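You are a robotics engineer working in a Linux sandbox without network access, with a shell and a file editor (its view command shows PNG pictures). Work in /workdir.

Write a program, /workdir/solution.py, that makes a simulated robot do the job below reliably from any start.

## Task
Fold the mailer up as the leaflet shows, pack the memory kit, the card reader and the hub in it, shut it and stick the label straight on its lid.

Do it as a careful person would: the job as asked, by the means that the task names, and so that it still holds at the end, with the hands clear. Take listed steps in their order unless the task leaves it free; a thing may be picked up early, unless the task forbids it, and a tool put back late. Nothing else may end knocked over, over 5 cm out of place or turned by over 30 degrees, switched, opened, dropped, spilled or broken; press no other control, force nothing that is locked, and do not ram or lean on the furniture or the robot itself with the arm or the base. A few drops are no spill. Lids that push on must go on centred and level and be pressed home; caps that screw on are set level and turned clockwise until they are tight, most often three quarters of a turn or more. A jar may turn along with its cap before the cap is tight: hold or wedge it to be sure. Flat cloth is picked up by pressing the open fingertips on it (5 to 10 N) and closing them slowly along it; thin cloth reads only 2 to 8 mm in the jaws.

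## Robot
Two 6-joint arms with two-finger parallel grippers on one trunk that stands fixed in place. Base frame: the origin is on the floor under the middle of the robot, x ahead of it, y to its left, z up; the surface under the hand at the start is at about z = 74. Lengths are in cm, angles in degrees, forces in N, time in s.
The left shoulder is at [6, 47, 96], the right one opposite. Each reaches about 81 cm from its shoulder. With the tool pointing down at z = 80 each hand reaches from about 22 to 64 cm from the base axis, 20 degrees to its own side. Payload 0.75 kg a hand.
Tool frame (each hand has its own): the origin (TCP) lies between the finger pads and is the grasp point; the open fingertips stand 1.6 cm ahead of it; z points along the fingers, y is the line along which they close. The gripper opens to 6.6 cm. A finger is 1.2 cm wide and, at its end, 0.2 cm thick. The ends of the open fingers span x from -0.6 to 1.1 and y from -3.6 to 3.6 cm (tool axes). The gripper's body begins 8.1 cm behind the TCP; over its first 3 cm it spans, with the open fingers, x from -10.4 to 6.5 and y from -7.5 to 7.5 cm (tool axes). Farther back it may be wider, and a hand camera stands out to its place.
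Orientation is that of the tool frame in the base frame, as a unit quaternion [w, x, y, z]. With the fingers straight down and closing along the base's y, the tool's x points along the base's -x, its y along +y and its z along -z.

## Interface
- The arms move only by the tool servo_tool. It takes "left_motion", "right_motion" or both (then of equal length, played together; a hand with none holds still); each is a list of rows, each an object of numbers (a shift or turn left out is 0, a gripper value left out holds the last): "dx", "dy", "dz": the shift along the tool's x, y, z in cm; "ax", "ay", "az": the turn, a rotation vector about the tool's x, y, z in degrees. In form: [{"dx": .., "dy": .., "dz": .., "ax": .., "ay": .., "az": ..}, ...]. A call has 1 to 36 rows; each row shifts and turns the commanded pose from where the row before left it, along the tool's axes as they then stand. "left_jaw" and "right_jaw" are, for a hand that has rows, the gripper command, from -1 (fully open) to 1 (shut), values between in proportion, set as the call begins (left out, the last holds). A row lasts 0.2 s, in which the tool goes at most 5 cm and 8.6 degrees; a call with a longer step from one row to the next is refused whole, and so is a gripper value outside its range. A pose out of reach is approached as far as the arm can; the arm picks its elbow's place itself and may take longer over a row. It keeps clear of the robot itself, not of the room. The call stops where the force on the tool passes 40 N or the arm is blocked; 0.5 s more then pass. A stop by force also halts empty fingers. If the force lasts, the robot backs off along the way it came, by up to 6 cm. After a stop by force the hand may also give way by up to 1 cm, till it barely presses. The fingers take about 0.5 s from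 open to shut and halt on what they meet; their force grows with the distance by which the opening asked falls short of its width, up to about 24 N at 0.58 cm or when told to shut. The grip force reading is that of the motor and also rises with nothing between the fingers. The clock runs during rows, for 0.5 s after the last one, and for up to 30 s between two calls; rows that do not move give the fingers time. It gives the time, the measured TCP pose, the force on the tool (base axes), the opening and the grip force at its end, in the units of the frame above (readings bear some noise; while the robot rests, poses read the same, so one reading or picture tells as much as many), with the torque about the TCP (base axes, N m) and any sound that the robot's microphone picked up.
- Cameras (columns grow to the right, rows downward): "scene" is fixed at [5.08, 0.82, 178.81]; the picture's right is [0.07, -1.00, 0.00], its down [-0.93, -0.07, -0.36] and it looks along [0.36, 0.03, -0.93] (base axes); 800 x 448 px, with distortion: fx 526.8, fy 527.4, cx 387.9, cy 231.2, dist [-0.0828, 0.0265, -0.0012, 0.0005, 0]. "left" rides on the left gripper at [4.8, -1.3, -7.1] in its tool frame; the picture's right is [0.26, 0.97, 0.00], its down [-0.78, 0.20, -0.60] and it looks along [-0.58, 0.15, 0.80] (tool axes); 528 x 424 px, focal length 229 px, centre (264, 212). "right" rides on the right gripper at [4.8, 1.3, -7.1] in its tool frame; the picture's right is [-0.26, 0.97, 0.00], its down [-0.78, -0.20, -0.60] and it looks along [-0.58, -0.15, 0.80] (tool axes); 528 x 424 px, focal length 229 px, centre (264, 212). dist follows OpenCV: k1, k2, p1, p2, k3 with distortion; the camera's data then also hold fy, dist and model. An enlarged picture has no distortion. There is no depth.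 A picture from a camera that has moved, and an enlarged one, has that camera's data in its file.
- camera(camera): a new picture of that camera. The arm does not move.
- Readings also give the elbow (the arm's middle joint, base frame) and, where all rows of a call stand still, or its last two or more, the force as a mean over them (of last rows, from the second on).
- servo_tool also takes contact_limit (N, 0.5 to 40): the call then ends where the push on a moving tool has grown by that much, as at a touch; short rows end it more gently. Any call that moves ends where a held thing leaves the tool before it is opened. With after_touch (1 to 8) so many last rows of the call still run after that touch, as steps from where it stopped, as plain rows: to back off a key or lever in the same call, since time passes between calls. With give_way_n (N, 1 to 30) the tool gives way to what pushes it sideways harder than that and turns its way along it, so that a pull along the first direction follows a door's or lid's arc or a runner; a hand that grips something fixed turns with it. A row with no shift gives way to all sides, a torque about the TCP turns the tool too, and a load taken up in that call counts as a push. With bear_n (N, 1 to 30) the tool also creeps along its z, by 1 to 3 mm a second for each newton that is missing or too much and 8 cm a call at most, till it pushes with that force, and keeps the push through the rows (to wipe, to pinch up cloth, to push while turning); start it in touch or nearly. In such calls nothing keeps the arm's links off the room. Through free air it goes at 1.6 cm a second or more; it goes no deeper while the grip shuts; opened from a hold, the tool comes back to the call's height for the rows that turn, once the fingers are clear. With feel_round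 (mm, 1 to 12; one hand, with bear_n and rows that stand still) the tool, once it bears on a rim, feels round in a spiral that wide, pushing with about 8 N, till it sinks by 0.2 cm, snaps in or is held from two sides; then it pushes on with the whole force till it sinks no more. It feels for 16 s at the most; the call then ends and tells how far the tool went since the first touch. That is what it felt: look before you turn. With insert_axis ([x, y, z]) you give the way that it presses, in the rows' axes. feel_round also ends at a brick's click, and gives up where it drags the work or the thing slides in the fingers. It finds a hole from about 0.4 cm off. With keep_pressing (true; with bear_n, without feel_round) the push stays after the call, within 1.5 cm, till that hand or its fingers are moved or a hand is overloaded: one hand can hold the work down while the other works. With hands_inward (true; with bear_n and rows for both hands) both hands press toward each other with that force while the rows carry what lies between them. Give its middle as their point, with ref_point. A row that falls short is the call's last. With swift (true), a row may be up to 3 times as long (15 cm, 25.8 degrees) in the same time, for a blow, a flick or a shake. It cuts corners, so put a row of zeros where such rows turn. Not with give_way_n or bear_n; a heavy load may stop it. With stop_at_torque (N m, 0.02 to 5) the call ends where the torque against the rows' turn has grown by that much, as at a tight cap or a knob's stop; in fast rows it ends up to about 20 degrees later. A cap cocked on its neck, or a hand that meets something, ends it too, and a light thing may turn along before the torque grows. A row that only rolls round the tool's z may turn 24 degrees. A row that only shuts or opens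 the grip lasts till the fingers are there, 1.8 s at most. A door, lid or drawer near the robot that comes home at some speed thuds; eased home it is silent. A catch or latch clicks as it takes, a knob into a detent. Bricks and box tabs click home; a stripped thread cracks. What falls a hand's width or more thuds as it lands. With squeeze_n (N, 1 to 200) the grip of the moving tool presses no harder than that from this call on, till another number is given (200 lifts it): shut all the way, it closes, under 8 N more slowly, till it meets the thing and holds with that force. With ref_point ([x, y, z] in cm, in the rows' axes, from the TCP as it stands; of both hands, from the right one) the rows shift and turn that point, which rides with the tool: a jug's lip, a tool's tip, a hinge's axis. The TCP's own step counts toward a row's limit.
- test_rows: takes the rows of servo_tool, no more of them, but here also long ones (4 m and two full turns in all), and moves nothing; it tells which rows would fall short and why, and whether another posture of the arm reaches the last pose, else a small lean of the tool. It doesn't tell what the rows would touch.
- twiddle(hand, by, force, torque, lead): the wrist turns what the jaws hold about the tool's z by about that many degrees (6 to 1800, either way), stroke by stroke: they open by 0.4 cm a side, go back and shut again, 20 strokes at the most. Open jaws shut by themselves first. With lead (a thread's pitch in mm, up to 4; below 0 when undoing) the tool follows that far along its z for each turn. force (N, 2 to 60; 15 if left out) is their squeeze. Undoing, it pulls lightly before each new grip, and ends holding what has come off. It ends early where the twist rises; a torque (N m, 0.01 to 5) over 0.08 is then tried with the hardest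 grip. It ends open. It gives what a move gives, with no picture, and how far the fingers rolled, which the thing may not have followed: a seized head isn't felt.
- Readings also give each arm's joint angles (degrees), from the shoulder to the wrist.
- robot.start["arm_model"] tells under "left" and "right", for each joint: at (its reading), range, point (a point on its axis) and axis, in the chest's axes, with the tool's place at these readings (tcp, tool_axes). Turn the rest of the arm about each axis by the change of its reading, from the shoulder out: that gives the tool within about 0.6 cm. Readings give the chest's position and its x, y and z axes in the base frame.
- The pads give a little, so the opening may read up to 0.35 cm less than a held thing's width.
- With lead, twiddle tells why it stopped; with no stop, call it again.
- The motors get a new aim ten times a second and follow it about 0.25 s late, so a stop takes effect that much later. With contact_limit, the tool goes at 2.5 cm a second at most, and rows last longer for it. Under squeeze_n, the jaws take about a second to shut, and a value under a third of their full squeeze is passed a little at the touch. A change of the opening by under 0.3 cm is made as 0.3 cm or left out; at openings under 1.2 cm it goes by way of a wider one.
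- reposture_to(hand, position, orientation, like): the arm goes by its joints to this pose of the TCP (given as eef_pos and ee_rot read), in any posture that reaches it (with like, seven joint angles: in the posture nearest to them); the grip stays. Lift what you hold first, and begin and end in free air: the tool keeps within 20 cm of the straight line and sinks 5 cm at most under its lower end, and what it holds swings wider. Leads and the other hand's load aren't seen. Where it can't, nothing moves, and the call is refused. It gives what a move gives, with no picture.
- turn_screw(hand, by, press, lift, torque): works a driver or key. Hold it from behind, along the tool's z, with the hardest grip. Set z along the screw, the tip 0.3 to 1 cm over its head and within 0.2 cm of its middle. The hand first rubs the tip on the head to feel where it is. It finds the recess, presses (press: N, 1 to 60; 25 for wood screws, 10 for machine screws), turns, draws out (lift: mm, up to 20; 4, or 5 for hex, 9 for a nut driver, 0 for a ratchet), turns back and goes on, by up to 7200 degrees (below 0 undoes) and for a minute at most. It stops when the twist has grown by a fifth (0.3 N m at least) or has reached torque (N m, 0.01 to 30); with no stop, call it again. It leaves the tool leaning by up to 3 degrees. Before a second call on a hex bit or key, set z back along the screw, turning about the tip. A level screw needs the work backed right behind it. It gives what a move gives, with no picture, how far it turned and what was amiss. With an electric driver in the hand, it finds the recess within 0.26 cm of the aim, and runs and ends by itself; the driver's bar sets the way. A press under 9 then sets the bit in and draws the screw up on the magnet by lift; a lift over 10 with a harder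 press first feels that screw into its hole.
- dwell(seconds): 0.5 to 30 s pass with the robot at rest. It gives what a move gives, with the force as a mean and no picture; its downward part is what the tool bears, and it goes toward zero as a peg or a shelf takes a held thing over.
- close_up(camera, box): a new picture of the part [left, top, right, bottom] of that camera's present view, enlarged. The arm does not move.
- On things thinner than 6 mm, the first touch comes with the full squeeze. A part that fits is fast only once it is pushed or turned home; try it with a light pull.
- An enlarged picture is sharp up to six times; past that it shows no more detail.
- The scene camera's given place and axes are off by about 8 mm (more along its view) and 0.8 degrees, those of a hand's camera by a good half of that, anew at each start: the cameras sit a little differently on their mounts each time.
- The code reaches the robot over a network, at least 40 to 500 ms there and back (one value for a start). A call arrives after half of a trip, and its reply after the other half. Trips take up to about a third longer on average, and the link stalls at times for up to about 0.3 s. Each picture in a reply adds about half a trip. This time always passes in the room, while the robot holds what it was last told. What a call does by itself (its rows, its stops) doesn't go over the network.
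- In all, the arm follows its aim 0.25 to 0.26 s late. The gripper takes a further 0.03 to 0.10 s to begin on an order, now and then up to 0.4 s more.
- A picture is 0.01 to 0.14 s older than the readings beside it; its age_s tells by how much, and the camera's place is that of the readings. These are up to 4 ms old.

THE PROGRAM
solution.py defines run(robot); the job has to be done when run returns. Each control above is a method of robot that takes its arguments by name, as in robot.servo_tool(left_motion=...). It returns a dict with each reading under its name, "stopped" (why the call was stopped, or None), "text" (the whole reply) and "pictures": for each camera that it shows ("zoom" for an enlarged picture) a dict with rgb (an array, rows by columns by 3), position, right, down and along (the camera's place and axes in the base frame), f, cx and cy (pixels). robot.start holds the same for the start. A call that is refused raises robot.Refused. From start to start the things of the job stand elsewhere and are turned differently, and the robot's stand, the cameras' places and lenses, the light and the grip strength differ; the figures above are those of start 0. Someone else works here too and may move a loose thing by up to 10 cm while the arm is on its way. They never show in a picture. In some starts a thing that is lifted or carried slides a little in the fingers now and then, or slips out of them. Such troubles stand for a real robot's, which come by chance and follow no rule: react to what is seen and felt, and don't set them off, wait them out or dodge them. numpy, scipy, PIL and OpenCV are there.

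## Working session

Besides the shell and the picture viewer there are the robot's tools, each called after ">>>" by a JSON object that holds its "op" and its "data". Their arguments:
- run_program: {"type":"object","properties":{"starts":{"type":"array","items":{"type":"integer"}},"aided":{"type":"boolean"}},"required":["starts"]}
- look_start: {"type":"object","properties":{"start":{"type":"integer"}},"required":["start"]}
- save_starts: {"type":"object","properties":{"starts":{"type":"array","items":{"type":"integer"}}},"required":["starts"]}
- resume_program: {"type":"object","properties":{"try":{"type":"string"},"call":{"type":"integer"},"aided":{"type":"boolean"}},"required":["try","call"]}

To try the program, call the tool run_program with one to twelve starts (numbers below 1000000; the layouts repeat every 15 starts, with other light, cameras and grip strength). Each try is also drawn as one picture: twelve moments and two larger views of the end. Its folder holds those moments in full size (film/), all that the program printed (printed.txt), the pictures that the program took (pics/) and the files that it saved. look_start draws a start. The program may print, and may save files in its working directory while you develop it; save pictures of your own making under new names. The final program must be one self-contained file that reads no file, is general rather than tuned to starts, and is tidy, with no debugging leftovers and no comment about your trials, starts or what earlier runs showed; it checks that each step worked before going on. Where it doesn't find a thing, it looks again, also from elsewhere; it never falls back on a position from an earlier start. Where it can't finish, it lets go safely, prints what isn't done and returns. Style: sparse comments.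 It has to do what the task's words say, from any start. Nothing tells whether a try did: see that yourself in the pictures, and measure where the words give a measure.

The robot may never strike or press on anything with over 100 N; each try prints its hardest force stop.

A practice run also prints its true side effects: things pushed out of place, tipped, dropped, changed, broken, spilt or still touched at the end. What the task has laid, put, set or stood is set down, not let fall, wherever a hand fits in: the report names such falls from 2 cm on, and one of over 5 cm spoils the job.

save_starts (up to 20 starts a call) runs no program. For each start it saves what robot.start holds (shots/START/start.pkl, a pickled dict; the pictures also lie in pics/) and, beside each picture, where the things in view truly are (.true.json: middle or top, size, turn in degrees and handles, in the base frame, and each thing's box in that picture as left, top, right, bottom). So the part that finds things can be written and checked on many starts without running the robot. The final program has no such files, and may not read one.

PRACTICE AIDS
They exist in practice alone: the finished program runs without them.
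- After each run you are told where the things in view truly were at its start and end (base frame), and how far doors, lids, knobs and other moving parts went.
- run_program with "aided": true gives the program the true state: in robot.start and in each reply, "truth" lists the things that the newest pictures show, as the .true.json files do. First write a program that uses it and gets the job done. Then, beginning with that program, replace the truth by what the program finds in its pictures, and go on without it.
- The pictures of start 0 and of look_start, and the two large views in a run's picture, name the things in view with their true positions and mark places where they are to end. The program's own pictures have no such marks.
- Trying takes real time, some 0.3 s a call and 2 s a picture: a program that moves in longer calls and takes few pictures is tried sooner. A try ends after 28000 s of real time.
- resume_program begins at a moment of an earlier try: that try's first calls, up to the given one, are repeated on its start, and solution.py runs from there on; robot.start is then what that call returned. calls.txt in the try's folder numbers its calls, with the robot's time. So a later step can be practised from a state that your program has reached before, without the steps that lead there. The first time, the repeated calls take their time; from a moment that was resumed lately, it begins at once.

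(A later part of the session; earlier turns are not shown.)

```bash
cd /workdir; cat dev/mot.py dev/ex.py dev/e16.py dev/mk.sh dev/l.sh dev/last.sh
```

```text
FRICTION=np.array([.3,.58,.53,.28,.18,.36])
STIFF=np.radians([71,250,240,60,75,16])
HANDS=('left','right')
class Arm:
    def __init__(s,name,start):
        s.name=name; s.model=Chain(start['arm_model'][name],np.array(start['chest position'])); s.chain=s.model
        s.read(start); s.aim=s.q.copy(); s.slip=np.array([0,-1.,0,0,0,0]); s.force=np.zeros(3); s.tip=np.array([.32,0,1.6])
        s.cmd=s.model.fk(s.command(s.aim))
        v=View(start['pictures'][name]); p,R=s.model.fk(s.q); s.eye=R.T@(v.pos0-p),R.T@v.R0; s.fix=np.zeros(15)
    def corrected(s,fix):
        c=copy.copy(s.model); c.at=c.at-fix[:6]; c.point=c.point+fix[12:]; c.tcp=c.tcp+fix[12:]; return c
    def camera(s,q,fix=None):
        fix=s.fix if fix is None else fix; p,R=s.corrected(fix).fk(q)
        return p+R@(s.eye[0]+fix[9:12]),R@Rv(fix[6:9])@s.eye[1],p
    def read(s,r):
        q=np.array(r[s.name+'_joint angles'])[[0,1,3,4,5,6]]
        s.raw=np.array(r[s.name+'_eef_pos']),qR(r[s.name+'_ee_rot'])
        s.q=.5*(q+s.model.ik(s.raw,q)); s.width=r[s.name+'_grip_width']
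    def command(s,q):
        p,R,pts,axs=s.model.frames(q)
        def torque(x,f,n=6): return np.einsum('ij,ij->i',np.cross(x-pts,f),axs)/100*(np.arange(6)<n)
        sag=torque(pts[2],[0,0,-4.],2)+torque(pts[4],[0,0,-5.],4)+torque(p-12*R[:,2],[0,0,-1.])
        return q+FRICTION*s.slip+(torque(p+R@s.tip,s.force)-sag)/STIFF
    def step(s,pose,force):
        q=s.chain.ik(pose,s.aim); s.slip=np.clip(s.slip+(q-s.aim)/.12,-1,1); s.aim=q; s.force=force
        if np.linalg.norm(s.chain.fk(q)[0]-pose[0])>.2: log('  SHORT',s.name,pose[0],q)
        return s.model.fk(s.command(q))
    def row(s,to):
        p,R=s.cmd; s.cmd=to
        return dict(zip(('dx','dy','dz','ax','ay','az'),map(float,(*(R.T@(to[0]-p)),*rv(R.T@to[1])))))
    def pose(s): return s.chain.fk(s.aim)
    def now(s): return s.chain.fk(s.q)
def line(a,b,n):
    d=rv(a[1].T@b[1]); return [(a[0]+(b[0]-a[0])*t,a[1]@Rv(d*t)) for t in np.arange(1,n+1)/n]
def steps(a,b,step): return np.linspace(a,b,int(np.ceil(abs(b-a)/step))+1)[1:]
class Bot:
    """Moves the fingertips through points given in the mailer's frame."""
    clicks=0; carrying=False
    def __init__(s,robot):
        s.robot=robot; s.r=robot.start; s.arm={h:Arm(h,s.r) for h in HANDS}; s.st=dict(x=36.,y=4.,yaw=-90.); s.scene_fix=np.zeros(6)
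        s.scene={k:v for k,v in s.r['pictures']['scene'].items()}; s.frame()
    def frame(s,st=None):
        st=st or s.st; s.c=np.array([st['x'],st['y'],TABLE]); s.G=Rz(st['yaw'])
    def play(s,paths,forces,jaw=None,free=False,**kw):
        todo={h:[s.arm[h].step((s.c+s.G@(p-R@s.arm[h].tip),s.G@R),f) for (p,R),f in zip(v,forces[h])] for h,v in paths.items()}; tries=0
        while any(todo.values()):
            last={h:s.arm[h].cmd for h in todo}; cmds={h:[] for h in todo}
            for to in zip(*todo.values()):
                n=max(max(np.linalg.norm(b[0]-a[0])/4.8,np.linalg.norm(rv(a[1].T@b[1]))/8.4,1) for a,b in zip(last.values(),to))
                for h,b in zip(todo,to): cmds[h]+=line(last[h],b,int(np.ceil(n))); last[h]=b
            before={h:a.cmd for h,a in s.arm.items()}
            s.r=s.robot.servo_tool(**{h+'_motion':[s.arm[h].row(c) for c in v[:36]] for h,v in cmds.items()},**{h+'_jaw':j for h,j in(jaw or {}).items()},**kw)
            stop=s.r['stopped']; s.clicks+=s.r['text'].count('click'); todo={h:v[36:] for h,v in cmds.items()}
            for a in s.arm.values(): a.read(s.r)
            if not stop: continue
            for a in s.arm.values(): a.cmd=a.raw
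            tries+=1
            if s.carrying or 'left the tool' not in s.r['text'] or tries>3:
                for a in s.arm.values(): a.aim=a.q.copy(); a.force=np.zeros(3)
                return stop
            k=int(re.search(r'stopped in row (\d+)',s.r['text'] +'stopped in row 1').group(1))-1; n=len(next(iter(cmds.values())))
            todo={h:[cmds[h][i] if h in cmds else before[h] for i in[k,*range(k,n)]] for h in HANDS}
        if free:
            for h in paths:
                a=s.arm[h]; a.cmd=a.model.fk(a.command(a.aim)+.6*(a.q-a.aim)*(np.abs(a.slip)>.99))
    def at(s,h,real=False):
        a=s.arm[h]; p,R=a.now() if real else a.pose(); return s.G.T@(p+R@a.tip-s.c),s.G.T@R
    def lag(s,h): return s.at(h,True)[0]-s.at(h)[0]
    def tip(s,**t):
        for h,y in t.items(): s.arm[h].tip=np.array([.32,y,1.6])
    def mv(s,step=3.,jaw=None,force={},free=False,turn=6.,kw={},rows=2,**to):
        to={h:v if isinstance(v,list) else [v] for h,v in to.items()}
        segs=max(map(len,to.values())); cur={h:s.at(h) for h in to}; paths={h:[] for h in to}
        for i in range(segs):
            nxt={h:v[min(i,len(v)-1)] for h,v in to.items()}
            nxt={h:(cur[h][0] if p is None else np.array(p,float),cur[h][1] if R is None else R) for h,(p,R) in nxt.items()}
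            n=max(max(np.linalg.norm(nxt[h][0]-cur[h][0])/step,np.linalg.norm(rv(cur[h][1].T@nxt[h][1]))/turn,1 if segs>1 else rows) for h in to)
            for h in to: paths[h]+=line(cur[h],nxt[h],int(np.ceil(n)))
            cur=nxt
        forces={}
        for h,v in paths.items():
            f0=s.arm[h].force; f1=s.G@np.array(force[h],float) if h in force else f0
            forces[h]=[f0+(f1-f0)*min(1,(k+1)/min(len(v),4)) for k in range(len(v))]
        return s.play(paths,forces,jaw,free,**kw)
    def path(s,A,jaw=None,**fn):
        P={h:[f(a) for a in A] for h,f in fn.items()}
        return s.play({h:[(np.array(p[0],float),p[1]) for p in v] for h,v in P.items()},{h:[s.G@np.array(p[2],float) for p in v] for h,v in P.items()},jaw)
    def press(s,**f): return s.mv(rows=4,force=f,**{h:(None,None) for h in f})
    def grip(s,**j): return s.mv(rows=3,jaw=j,**{h:(None,None) for h in j})
    def land(s,**to):
        for z in (4,1.2): s.mv(free=True,step=2 if z==4 else 1,**{h:(np.add(p,[0,0,z]),R) for h,(p,R) in to.items()})
        return s.mv(step=.4,**to)
    def hand_view(s,h,sd=(.3,.15)):
        a=s.arm[h]; r=s.robot.camera(camera=h); v=View(r['pictures'][h],sd=sd); v.q=a.q.copy()
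        v.pos0,v.R0,v.pivot=a.camera(v.q); return v
    def scene_view(s,P=None,size=None,sd=(.1,.1)):
        if P is None: pic=s.robot.camera(camera='scene')['pictures']['scene']
        else:
            v=View(s.scene); v.fix=s.scene_fix; x,y=v.project(np.array(P,float)); H,W=v.rgb.shape[:2]
            h=min(v.pic['f']*size/v.local(P)[2]/2,H/2); w=h*W/H; x=np.clip(x,w,W-w); y=np.clip(y,h,H-h)
            pic=s.robot.close_up(camera='scene',box=[int(x-w),int(y-h),int(x+w),int(y+h)])['pictures']['zoom']
        v=View(pic,sd=sd); v.fix=s.scene_fix.copy(); return v
import glob,re
_lf=open('log.txt','w')
def log(*a): print(*a,file=_lf); _lf.flush()
SHORT={'front wall':'front','back wall':'back','lid':'lid','tuck flap':'flap'}
for _s,_n in(('left','L'),('right','R')):
    SHORT.update({_s+' outer wall':'outer'+_n,_s+' wall top':'top'+_n,_s+' inner wall':'inner'+_n,_s+' front ear':'earF'+_n,_s+' back ear':'earB'+_n,_s+' lid wing':'wing'+_n})
class Proxy:
    def __init__(s,robot): s.robot=robot; s.start=robot.start; s.n=0; s.truth=robot.start.get('truth'); s.Refused=robot.Refused; s.ang={}; s.job=None
    def __getattr__(s,name):
        def f(**k):
            r=getattr(s.robot,name)(**k); s.n+=1
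            if r.get('pictures'):
                s.truth=r.get('truth') or []; s.new={SHORT.get(t['name'][7:],t['name']):t['now'] for t in s.truth if 'now' in t}; s.ang.update(s.new); s.infer()
            if name=='servo_tool':
                extra=[l for l in r['text'].split('\n') if not re.match(r'(time|left_|right_|chest|left joints|right joints|truth|stops so far)',l)]
                if extra: log('  !!',s.n,r['time'],extra)
            return r
        return f
    def infer(s):
        m=[t for t in s.truth if t['name']=='mailer']; seen={SHORT[t['name'][7:]]:t['centre'] for t in s.truth if 'now' in t and t['name'][7:] in SHORT}
        miss={PANELS[n][0] for n in seen}; miss|={PANELS[n][0] for n in miss}; miss=sorted(miss-set(seen)-{'floor',None})
        if not m or not miss or m[0]['tilt']>1: return
        m=m[0]; G=Rz(m['yaw']); c=np.array([*m['centre'][:2],m['centre'][2]-.12]); x0=np.array([s.ang.get(k,0.) for k in miss])
        def res(x):
            T=panel_frames({**s.ang,**dict(zip(miss,x))})
            return np.concatenate([G@(T[n][0]@[*(np.min(PANELS[n][3],0)+np.max(PANELS[n][3],0))/2,.15]+T[n][1])+c-p for n,p in seen.items()]+[(x-x0)*.002])
        x=least_squares(res,x0).x; new={k:float(v) for k,v,v0 in zip(miss,x,x0) if abs(v-v0)>2.5}; s.ang.update(new); s.new.update(new)
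def save(j,tag):
    d={k:v for k,v in j.__dict__.items() if k not in('robot','arm','r')}
    arms={h:{k:(v.__dict__ if isinstance(v,Chain) else v) for k,v in a.__dict__.items()} for h,a in j.arm.items()}
    pickle.dump((d,arms,j.robot.n,j.robot.ang,{k:v for k,v in j.r.items() if k!='pictures'}),open('state_%s.pkl'%tag,'wb')); log('== saved',tag,'call',j.robot.n,'t',j.r['time'])
def begin(robot,run=None,tag=None):
    robot=Proxy(robot)
    if not run: return Job(robot)
    d,arms,robot.n,robot.ang,r=pickle.load(open(glob.glob('/workdir/runs/%s*/state_%s.pkl'%(run,tag))[0],'rb'))
    j=Job.__new__(Job); j.__dict__=d; j.robot=robot; j.r=r; j.arm={}
    for h,a in arms.items():
        j.arm[h]=A=Arm.__new__(Arm); A.__dict__=a
        for k in('model','chain'): c=Chain.__new__(Chain); c.__dict__=a[k]; a[k]=c
    return j
def tr(j,name):
    for t in j.robot.truth or []:
        if t['name']==name: return t
def look(j,tag='',cam=None,update=False,size=34,at=(0,0,4)):
    v=j.hand_view(cam) if cam else j.scene_view(j.c+j.G@at,size); m=tr(j,'mailer')
    if update:
        j.st.update(j.robot.ang)
        if m: j.st.update(x=m['centre'][0],y=m['centre'][1],yaw=m['yaw']); j.frame()
    log(tag,'t%.1f'%j.r['time'],m and (m['centre'],m['yaw'],m['tilt']),changed(j,()),'|',*[h[0]+str(j.lag(h).round(1))+' F'+str((j.G.T@j.r[h+'_force']).round(0)) for h in HANDS])
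    return j.robot.ang
def ask(j,tag,*names,one=False):
    for n in names[:1] if one else names:
        P=np.mean(PANELS[n][3],0); j.scene_view(j.c+j.G@on_panel(j.robot.ang,n,*P),11)
    m=tr(j,'mailer'); log(tag,'t%.1f'%j.r['time'],m and (m['centre'],m['yaw'],m['tilt']),changed(j,names),'|',*[h[0]+str(j.lag(h).round(1))+' F'+str((j.G.T@j.r[h+'_force']).round(0)) for h in HANDS])
    return j.robot.ang
def sync(j,tag,*names):
    ask(j,tag,*names); j.st.update(j.robot.ang); m=tr(j,'mailer')
    if m: j.st.update(x=m['centre'][0],y=m['centre'][1],yaw=m['yaw']); j.frame()
_last={}
def changed(j,names):
    out=' '.join('%s=%.0f'%(k,v) for k,v in j.robot.ang.items() if k in names or abs(v-_last.get(k,0))>1.5); _last.update(j.robot.ang); return out
def run(robot):
    j=s=begin(robot,'051','s2'); changed(j,())
    j.roll_side('left','right',True); look(s,'',update=True); save(j,'left')
    if min(j.st['earFR'],j.st['earBR'])<68 or j.clicks<2: return
    j.hold_floor('left'); j.prise_side('right','left')
    if j.st['innerR']<8: return
    j.raise_side('right','left'); save(j,'s2R')
    if j.st['outerR']<15: return
    j.roll_side('right','left',False); look(s,'',update=True); save(j,'box')
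cd /workdir/dev; cat base.py kin.py model.py vis.py mot.py job.py ex.py $@ > ../solution.py
d=$(ls -d /workdir/runs/* | sort | tail -1); sed 's/| l.*//; s/t[0-9.]* (\[/([/; s/, 74.1\]/]/; s/np.float64//g; s/(the readings are from.*//' $d/log.txt
#!/bin/bash
# prints log of the latest run and makes /tmp/a.png from its pictures: last.sh cols scale [glob]
d=$(ls -d /workdir/runs/* | sort | tail -1); echo $d; cat $d/log.txt
fs=$(ls $d/pics/${3:-*}.png | grep -v /000_)
[ -n "$fs" ] && python3 /workdir/dev/mont.py /tmp/a.png ${1:-3} ${2:-0.65} $fs
```

```bash
cd /workdir; cat dev/job.py
```

```text
SIDE={'left':-1,'right':1}
POSE_SD=dict(x=1.,y=1.,yaw=3.)
def outward(h,lean=0,tv=0,roll=0): return ori(90-SIDE[h]*(90+roll),SIDE[h]*lean,tv)
def across(h,lean=0,tv=0): return ori(-90,SIDE[h]*lean,tv)
class Job(Bot):
    def calibrate(s):
        s.frame(dict(x=34,y=4,yaw=-90))
        s.mv(free=True,jaw=dict(left=-1,right=-1),**{h:((SIDE[h]*30,-3,27),outward(h,15,0,45)) for h in HANDS})
        scene=s.scene_view(sd=(.8,.8)); st,score=search_mailer([scene],dict(x=37,y=3,yaw=-90),20,60)
        st,_=fit_mailer([scene],st,dict(x=5,y=5,yaw=10),(10,6,4,3)); log('scene',st,score)
        scene=s.scene_view(np.array([st['x'],st['y'],TABLE])+Rz(st['yaw'])@[0,7,0],48,(.8,.8))
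        s.frame(dict(x=35,y=st['y']*.6,yaw=-90)); views={h:[] for h in HANDS}
        for u,v,w,lean,tv,roll in((16,-2,20,5,0,0),(15,-4,14,10,-15,60),(14,-2,11,30,-15,95),(13,4,10,30,0,10),(15,9,13,25,10,-45),(17,9,16,5,-5,-70),(17,2,9,-5,0,-15),(16,-2,14,20,-10,35)):
            s.mv(free=True,**{h:((SIDE[h]*u,v,w),outward(h,lean,tv,roll)) for h in HANDS})
            for h in HANDS: views[h].append(s.hand_view(h))
        fingers={}
        for h,a in s.arm.items():
            grey=np.percentile([v.im[...,1] for v in views[h]],75,axis=0).astype(np.float32)
            a.fix[6:12],fingers[h]=fit_mount(views[h][0],grey,a.eye,a.width)
        x=np.r_[st['x'],st['y'],st['yaw'],s.arm['left'].fix,s.arm['right'].fix]; x0=np.r_[x[:3],np.zeros(30)]
        sd=np.r_[3,3,3,np.tile(np.r_[.7,.7,.7,3,3,3,MOUNT_SD,.3,.3,.3],2)]
        for wide in(True,False,False):
            data=[]
            for k,h in enumerate(HANDS):
                for v in views[h]:
                    v.pos0,v.R0,v.pivot=s.arm[h].camera(v.q); v.fix[:]=0; v.sd=np.repeat((4,2) if wide else (1,.5),3)
                    _,e=fit_mailer([v],st,{},(40,30,24,16,10,6,4,3) if wide else (16,10,6,4,3))
                    i,p,px,n,sg=e['found'][0]
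                    if e['hits']>max(40,.35*e['of']) and e['rms']<1.3: data.append((k,v,p,px,n,sg))
            def residual(x):
                out=[(x-x0)/sd]+[2*fingers[h](x[9+15*k:15+15*k]) for k,h in enumerate(HANDS)]; G=Rz(x[2])
                for k,v,p,px,n,sg in data:
                    c,R,_=s.arm[HANDS[k]].camera(v.q,x[3+15*k:18+15*k]); out.append(((v.pixel((p@G.T+[x[0],x[1],TABLE]-c)@R)-px)*n).sum(1)/sg/2)
                return np.concatenate(out)
            r=least_squares(residual,x,loss='soft_l1',x_scale=sd,max_nfev=15); x=r.x; st=dict(zip(('x','y','yaw'),x))
            for k,h in enumerate(HANDS): s.arm[h].fix=x[3+15*k:18+15*k].copy()
            log('cal',len(data),'%.2f'%np.median(np.abs(r.fun)),x[:3])
        for a in s.arm.values(): a.chain=a.corrected(a.fix); log(a.name,a.fix)
        s.st=st; s.frame(); _,e=fit_mailer([scene],st,{},(30,20,12,8,5,3)); s.scene_fix=scene.fix; log('scene fix',scene.fix,e['hits'],e['of'])
    def find(s,views,sd=POSE_SD):
        s.st,e=fit_mailer(views,s.st,sd,(16,10,6,4,3)); s.frame(); log('find',{k:round(v,1) for k,v in s.st.items() if k in sd},e['hits'],e['of'])
    def drag(s,goal):
        P={h:((SIDE[h]*13.3,0,.3),outward(h,20)) for h in HANDS}
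        s.mv(free=True,jaw=dict(left=1,right=1),**{h:(np.add(p,[0,0,8]),R) for h,(p,R) in P.items()})
        s.land(**P); s.press(left=(0,0,-7),right=(0,0,-7))
        s.st.update(goal); s.frame(); s.mv(step=.8,**P); s.press(left=(0,0,0),right=(0,0,0))
        s.mv(step=1.5,jaw=dict(left=-1,right=-1),**{h:[(np.add(p,[0,0,3]),R),((SIDE[h]*16,0,12),R)] for h,(p,R) in P.items()})
        s.find([s.hand_view(h) for h in HANDS],dict(x=2,y=2,yaw=5))
    def hold(s,h,p,R,width,force=15):
        s.tip(**{h:0}); s.mv(free=True,jaw={h:1-width/3.3},**{h:(np.add(p,[0,0,9]),R)})
        s.land(**{h:(p,R)}); s.press(**{h:(0,0,-force)})
    def unhold(s,h,to=None):
        s.press(**{h:(0,0,0)}); p,R=s.at(h); s.mv(free=True,**{h:[(p+[0,0,3],R)]+([to] if to else [])})
    def bear_down(s,h,arc,angle,goal):
        force=14
        for _ in range(24):
            a=angle(*s.at(h,True))
            if a>goal: return True
            force=np.clip(force+np.clip(30-np.linalg.norm(s.r[h+'_force']),-3,3),10,28); p,R,F=arc(a+5)
            if s.mv(rows=4,force={h:np.array(F)*force/np.linalg.norm(F)},**{h:(p,R)}): force-=8
            log('   bear %.0f %.0f'%(a,force),s.G.T@s.r[h+'_force'])
    def lift_front(s,h='left',o='right',push=12):
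        sd=SIDE[h]; a0=s.st.get('front',0); H=s.at(o); gap=min(6.4*cs(a0)[1],2); s.tip(**{h:sd*3.3}); u=sd*4.5
        def arc(a):
            c,n=cs(a); F=np.interp(a,[0,25,60],[push,push*.85,0])*np.interp(a0,[2,8],[1,.6]); N=np.interp(a,[a0,a0+8],[0,4.5])
            edge=on_panel(dict(front=min(a,90)),'front',u,np.interp(a,[25,60],[-11.4,-11.6]),0)-[0,0,np.interp(a,[50,90],[gap+.05,1.2])]
            return edge if a<=90 else on_panel(dict(front=a),'front',u,np.interp(a,[90,130],[-10.6,-11]),0),outward(h,np.interp(a,[30,90],[0,22]),np.interp(a,[0,30],[-7,-2])),(0,F*c+N*n*np.interp(a,[132,145],[1,.6]),-F*n+N*c)
        def holder(a): return (*H,(0,-np.interp(a,[30,60,130],[arc(a0)[2][1]*.7,3,1]),-17))
        p,R,F=arc(a0); s.land(**{h:(p+[0,-1.3,0],R)}); s.mv(step=.3,force={h:F,o:holder(0)[2]},**{h:(p,R),o:(None,None)})
        top=28 if a0<4 else 135; s.path(steps(a0,top,3),**{h:arc,o:holder}); ask(s,'lifted','front')
        if top>90:
            s.bear_down(h,arc,lambda p,R:180-np.degrees(np.arcsin(np.clip((p[2]-.3)/5.6,0,1))),160); ask(s,'over','front')
            s.path(steps(168,110,6),**{h:lambda a:(*arc(a)[:2],(0,0,0))})
        p,R=s.at(h); s.mv(free=True,force={h:(0,0,0),o:(0,0,-17)},**{h:[(p+[0,-1.5,2],R),(p+[sd*2,-1.5,5],outward(h,20))],o:(None,None)})
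    def front_wall(s,h='left',o='right'):
        sd=SIDE[h]; s.tip(**{h:sd*3.3}); s.mv(free=True,jaw={h:-1},**{h:((sd*8,-10,9),outward(h,10))}); s.hold(o,(-sd*1,5.8,.3),outward(o,38),6.6,17)
        for _ in range(4):
            s.lift_front(); sync(s,'rest','front')
            if s.st['front']>70: break
        s.unhold(o,((-sd*14,2,14),outward(o,20))); s.mv(free=True,**{h:((sd*15,-2,13),outward(h,20))})
    def lid_tool(s,h,a,lean=0,tv=0): return Rz(-SIDE[h]*np.degrees(np.arctan(.35*max(cs(a)[0],0))))@outward(h,lean,tv)
    def prise_lid(s,h='left',o='right',push=10):
        sd=SIDE[h]; s.tip(**{h:-sd*3.3}); s.mv(free=True,jaw={h:-1},**{h:((sd*12,18,11),s.lid_tool(h,0,10))})
        H=((sd*2,-2,.4),outward(o,25,-8)); s.hold(o,*H,0,16)
        def arc(a):
            c,n=cs(a); N=np.interp(a,[0,14],[0,2.5]); al=min(a/2,14)
            return on_panel(dict(back=al,lid=a-al),'lid',sd*10.2,20.6)-[0,0,.2],s.lid_tool(h,a,0,np.interp(a,[0,30],[8,2])),(-sd*.33*push,-push*c-N*n,-push*n+N*c)
        p,R,F=arc(0); s.land(**{h:(p+[sd*.4,1.2,0],R)})
        s.mv(step=.3,force={h:F,o:(sd*2,push*.65,-17)},**{h:(p,R),o:(None,None)})
        s.path(steps(0,48,3),**{h:arc}); ask(s,'prised','lid','back')
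        s.mv(free=True,step=1.5,force={h:(0,0,0),o:(0,0,-16)},**{h:(s.at(h)[0]+[sd*1,3.5,.5],None),o:(None,None)})
    def raise_lid(s,h='left',o='right'):
        sd=SIDE[h]; s.tip(**{h:-sd*3.3}); a0=s.st['lid']+s.st.get('back',0); H=s.at(o); gap=min(9*cs(a0)[1],1.8)
        def arc(a):
            c,n=cs(a); al=s.st.get('back',0)+np.interp(a,[a0,a0+20],[0,8]); N=np.interp(a,[a0,a0+15],[0,3]); F=np.interp(a,[0,50],[4,0])
            p=on_panel(dict(back=al,lid=a-al),'lid',sd*np.interp(a,[60,90],[10.4,8.3]),20.8,0)-[0,0,np.interp(a,[45,65,90],[gap,2,4.3])]
            return p,s.lid_tool(h,a,np.interp(a,[25,85],[0,25]),np.interp(a,[0,30],[8,0])),(-sd*.33*(F+N*n),-F*c-N*n,-F*n+N*c)
        p,R,F=arc(a0); s.land(**{h:(p+[sd*.4,1.3,0],R)}); s.mv(step=.4,force={h:F,o:(0,2,-16)},**{h:(p,R),o:(None,None)})
        s.path(steps(a0,90,3),**{h:arc}); ask(s,'raised','lid','back')
        p,R=s.at(h); s.tip(**{h:0})
        for w in (5,3.5,2,0): s.mv(jaw={h:1-w/3.3},**{h:(p+[0,-w/2-.15,0],R)})
        s.grip(**{h:1}); log('pinch',s.arm[h].width)
    def haul_back(s,h='left',o='right'):
        sd=SIDE[h]
        def at(a,la): return on_panel(dict(back=a,lid=la-a),'lid',sd*8.3,16.6),outward(h,25,90-la)
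        def arc(a):
            c,n=cs(a); F=np.interp(a,[120,132],[0,1])
            return *at(a,np.interp(a,[10,55,105,120,135,150],[90,90,64,62,85,105])),(1-F)*np.interp(a,[8,20],[0,5])*np.array([0,-n,c])+F*np.array([0,0,-10])
        if s.path(steps(8,122,4),**{h:arc}): return
        s.press(**{o:(0,0,0)}); p,R=s.at(o); s.mv(free=True,**{o:[(p+[-sd*1,0,2],R),(p+[-sd*18,0,8],R)]})
        s.path(steps(122,140,3),**{h:arc}); ask(s,'free','back','lid')
        s.bear_down(h,arc,lambda p,R:180-np.degrees(np.arcsin(np.clip((p[2]-.15-4.73*np.hypot(R[0,1],R[1,1]))/6.46,0,1))),160); ask(s,'over','back','lid')
        s.mv(step=1,force={h:(0,0,-12)},**{h:[at(166,la) for la in(100,90,80)]})
        s.path(steps(166,95,5),**{h:lambda a:(*at(a,np.interp(a,[95,130,166],[58,62,80])),(0,0,np.interp(a,[130,166],[0,-12])))})
        s.grip(**{h:-.2}); p,R=s.at(h); s.mv(free=True,**{h:(p+R@[5,0,-8],R)})
    def fold_ear(s,h,wall,top=172):
        sd=SIDE[h]; name='ear'+wall[0].upper()+'LR'[sd>0]; vs=1 if wall=='back' else -1; e0=s.st.get(name,0); s.tip(**{h:0})
        def arc(e,off=0,load=1):
            R,t=panel_frames({**s.st,name:e})[name]
            return R@[sd*12.7,vs*7.9,-.2-off]+t,Rz(-sd*vs*np.interp(e,[60,172],[0,24]))@outward(h,45),R[:,2]*load*np.interp(e,[e0,e0+20],[0,2.5])
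        p,R,_=arc(e0,1.6); out=np.array([sd*4.,0,2])
        s.mv(free=True,jaw={h:1},**{h:[(np.r_[sd*18,s.at(h)[0][1],max(s.at(h)[0][2],7)],R),(p+out+[sd*1,0,3],R),(p+out,R),(p,R)]})
        s.mv(step=.5,**{h:arc(e0)[:2]})
        for a0,a1 in((e0,90),(90,top)): s.path(steps(a0,a1,5),**{h:arc}); ask(s,'ear %d'%a1,name)
        s.path(steps(top,80,8),**{h:lambda e:arc(e,.3,0)}); s.mv(free=True,**{h:(s.at(h)[0]+[sd*7,0,4],None)})
        sync(s,'rest',name,wall)
    def prise_side(s,h,o,push=8):
        sd=SIDE[h]; n='LR'[sd>0]; s.tip(**{h:-sd*3.3}); s.mv(free=True,jaw={h:-1},**{h:((sd*22,0,10),across(h))})
        def arc(a):
            c,k=cs(a); N=np.interp(a,[0,12],[0,3.3]); F=np.interp(a,[0,35,60],[push,push,push*.6])
            return on_panel({'inner'+n:a},'inner'+n,sd*22.3,0)-[0,0,np.interp(a,[0,60],[.2,.4])],across(h,np.interp(a,[0,14],[7,0])),(-sd*(F*c+N*k),0,-F*k+N*c)
        p,R,F=arc(0); s.land(**{h:(p+[sd*1.3,0,0],R)}); s.mv(step=.3,force={h:F,o:(sd*5,0,-17)},**{h:(p,R),o:(None,None)}); look(s,'touch',h)
        a=45; s.path(steps(0,a,3),**{h:arc})
        while a<64 and s.at(h,True)[0][2]<4.3: s.path(steps(a,a+3,1.5),**{h:arc}); a+=3
        look(s,'side %d %s'%(a,s.at(h,True)[0]),h)
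        p,R=s.at(h); s.mv(free=True,step=1.5,force={h:(0,0,0),o:(0,0,-17)},**{h:(p+[sd*3,0,1.5],across(h,10)),o:(None,None)})
        look(s,'rest',h,update=True)
    def raise_side(s,h,o):
        sd=SIDE[h]; n='LR'[sd>0]; s.tip(**{h:-sd*3.3}); c0=s.st['inner'+n]; c1=10+c0/.56; gap=min(6.2*cs(c0)[1]-.1,1.8)
        def arc(a):
            g={'outer'+n:max(a,0),'top'+n:np.interp(a,[-10,14,40],[0,10,6]),'inner'+n:np.interp(a,[-10,14,40],[c0,c1,c1-5])}; t=sum(g.values())
            edge=on_panel(g,'inner'+n,sd*22.7,0,0)-[0,0,gap]; face=on_panel(g,'inner'+n,sd*(22.7-gap),0,0)
            return edge if t<90 else face,across(h,np.interp(t,[60,100],[8,15])),np.interp(a,[-10,10,30,70],[0,1,.7,.5])*np.array([-sd*4,0,1.5])
        p,R,_=arc(-10); s.land(**{h:(p+[sd*1.3,0,0],R)}); s.mv(step=.5,**{h:(p,R)})
        for a0,a1 in((-10,10),(10,25),(25,70)): s.path(steps(a0,a1,2.5),**{h:arc}); look(s,'outer %d'%a1,h)
        s.path(steps(70,35,6),**{h:lambda a:(arc(a)[0]+[sd*(70-a)/12,0,0],arc(a)[1],(0,0,0))}); s.mv(free=True,**{h:(s.at(h)[0]+[sd*2,0,5],None)}); look(s,'rest',h,update=True)
    def hold_floor(s,o):
        sd=SIDE[o]; s.mv(free=True,**{o:((sd*8,-1,14),across(o))}); s.hold(o,(sd*3,-1,.3),across(o),4,17)
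    def brace(s,o):
        sd=SIDE[o]; R=Rz(-sd*8)@outward(o,60); s.tip(**{o:0}); p=np.array([sd*5.8,.4,5.9])
        s.mv(free=True,jaw={o:-1},**{o:[((sd*4,-1,9),None),((sd*8,0,12),None),(p+[0,0,5],R)]}); s.land(**{o:(p,R)})
        s.press(**{o:(0,0,-12)}); look(s,'on ears %s'%s.at(o,True)[0],o)
        for w in steps(6.6,.4,1.3): s.mv(jaw={o:1-w/3.3},force={o:(0,0,-15)},**{o:((*p[:2],np.interp(w,[.4,6.6],[5,5.9])),R)})
        look(s,'brace %.1f %s'%(s.arm[o].width,s.at(o,True)[0]),o); s.mv(rows=3,jaw={o:1-1.6/3.3},force={o:(0,0,-12)},**{o:((*p[:2],5.3),R)}); look(s,'back off %.1f'%s.arm[o].width,o)
    def steady(s,o):
        sd=SIDE[o]; R=outward(o,55); s.tip(**{o:0}); p=np.array([sd*8.2,0,6.6])
        s.mv(free=True,jaw={o:-.5},**{o:[((sd*4,-1,9),None),((sd*8,0,11),None),(p+[0,0,4],R)]}); s.land(**{o:(p,R)}); s.press(**{o:(0,0,-13)}); look(s,'steady',o)
    def roll_side(s,h,o,first):
        sd=SIDE[h]; n='LR'[sd>0]; a0=s.st['outer'+n]; c0=s.st['inner'+n]; c1=10+c0/.56; t0=a0+c0; t1=96+c0+(c1-c0)*.35; t2=104+c1; t3=178+c1
        def shape(t):
            a=np.interp(t,[t0,t1],[a0,91]); b=np.interp(t,[t0,t1,t2,t3],[0,5,13,87]); lean=np.interp(t,[185,t3,240,270],[35,20,0,4])
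            d=np.interp(t,[t1,t2,t3,240],[1.7,1.9,2.8,4.6]); F,c=panel_frames({'outer'+n:a,'top'+n:b,'inner'+n:t-a-b})['inner'+n]; p=F@[sd*(16.5+d),0,0]+c
            edge=F@[sd*22.7,0,0]+c
            if t<80: p[2]=max(p[2],edge[2]-3.3); p[0]=edge[0]-sd*(edge[2]-p[2])*.2
            if t>240: p[2]=shape(240)[0][2]
            N=np.interp(t,[t0,t1,t2,t2+15,225,245],[0,3,22/d,19/d,19/d,0]); T=np.interp(t,[t1,t2],[0,.25])*N
            return p,across(h,lean,np.interp(t,[150,205],[0,-10])),F@[sd*T,0,N]*[np.interp(t,[180,195],[1,0]),1,1],(9.48-sd*p[0])/cs(lean)[0]
        s.unhold(o); s.brace(o) if first else s.steady(o); look(s,'',h,update=True); save(s,'brace'+n)
        p,R,_,_=shape(t0); s.tip(**{h:sd*1.8}); s.mv(free=True,jaw={h:1-3.6/3.3},**{h:[(p+[sd*2.5,0,6],R),(p+[sd*2,0,0],R)]}); s.mv(step=.5,**{h:(p,R)})
        for b0,b1 in((t0,90),(90,t1),(t1,t2),(t2,t2+12)): s.path(steps(b0,b1,3),**{h:shape}); look(s,'roll %d %s'%(b1,s.at(h,True)[0]),h)
        T=np.r_[t2+12,steps(t2+12,218,13),229,240,250,260,270]
        for b0,b1 in zip(T,T[1:]):
            w=shape(b1)[3]; s.tip(**{h:sd*w/2}); s.path(steps(b0,b1,3),jaw={h:1-w/3.3},**{h:shape}); look(s,'roll %d w %.1f %.1f'%(b1,w,s.arm[h].width),h)
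        s.grip(**{h:1}); s.tip(**{h:0}); p=s.at(h)[0]; s.clicks=0
        for lift,push in((.4,10),(.4,14),(.6,16)):
            s.mv(force={h:(0,0,0)},**{h:(p+[0,0,lift],across(h,8+10*lift,-10))}); look(s,'up %.2f'%s.arm[h].width,h)
            s.mv(force={h:(0,0,-push)},**{h:(p+[0,0,-.4],across(h,0,-10))}); look(s,'down %.2f'%s.arm[h].width,h)
            if s.clicks>1: break
        s.mv(force={h:(0,0,0)},**{h:(s.at(h,True)[0],None)}); s.grip(**{h:-.1}); s.mv(free=True,**{h:(s.at(h)[0]+[0,1.2,7],None)}); s.press(**{o:(0,0,0)}); s.mv(free=True,**{o:[(s.at(o)[0]+[0,0,z],None) for z in(1,2,3,7)]})
        s.mv(free=True,jaw=dict(left=-1,right=-1),**{k:((SIDE[k]*16,0,14),outward(k,20)) for k in HANDS}); look(s,'done',h); look(s,'',o,update=True)
```

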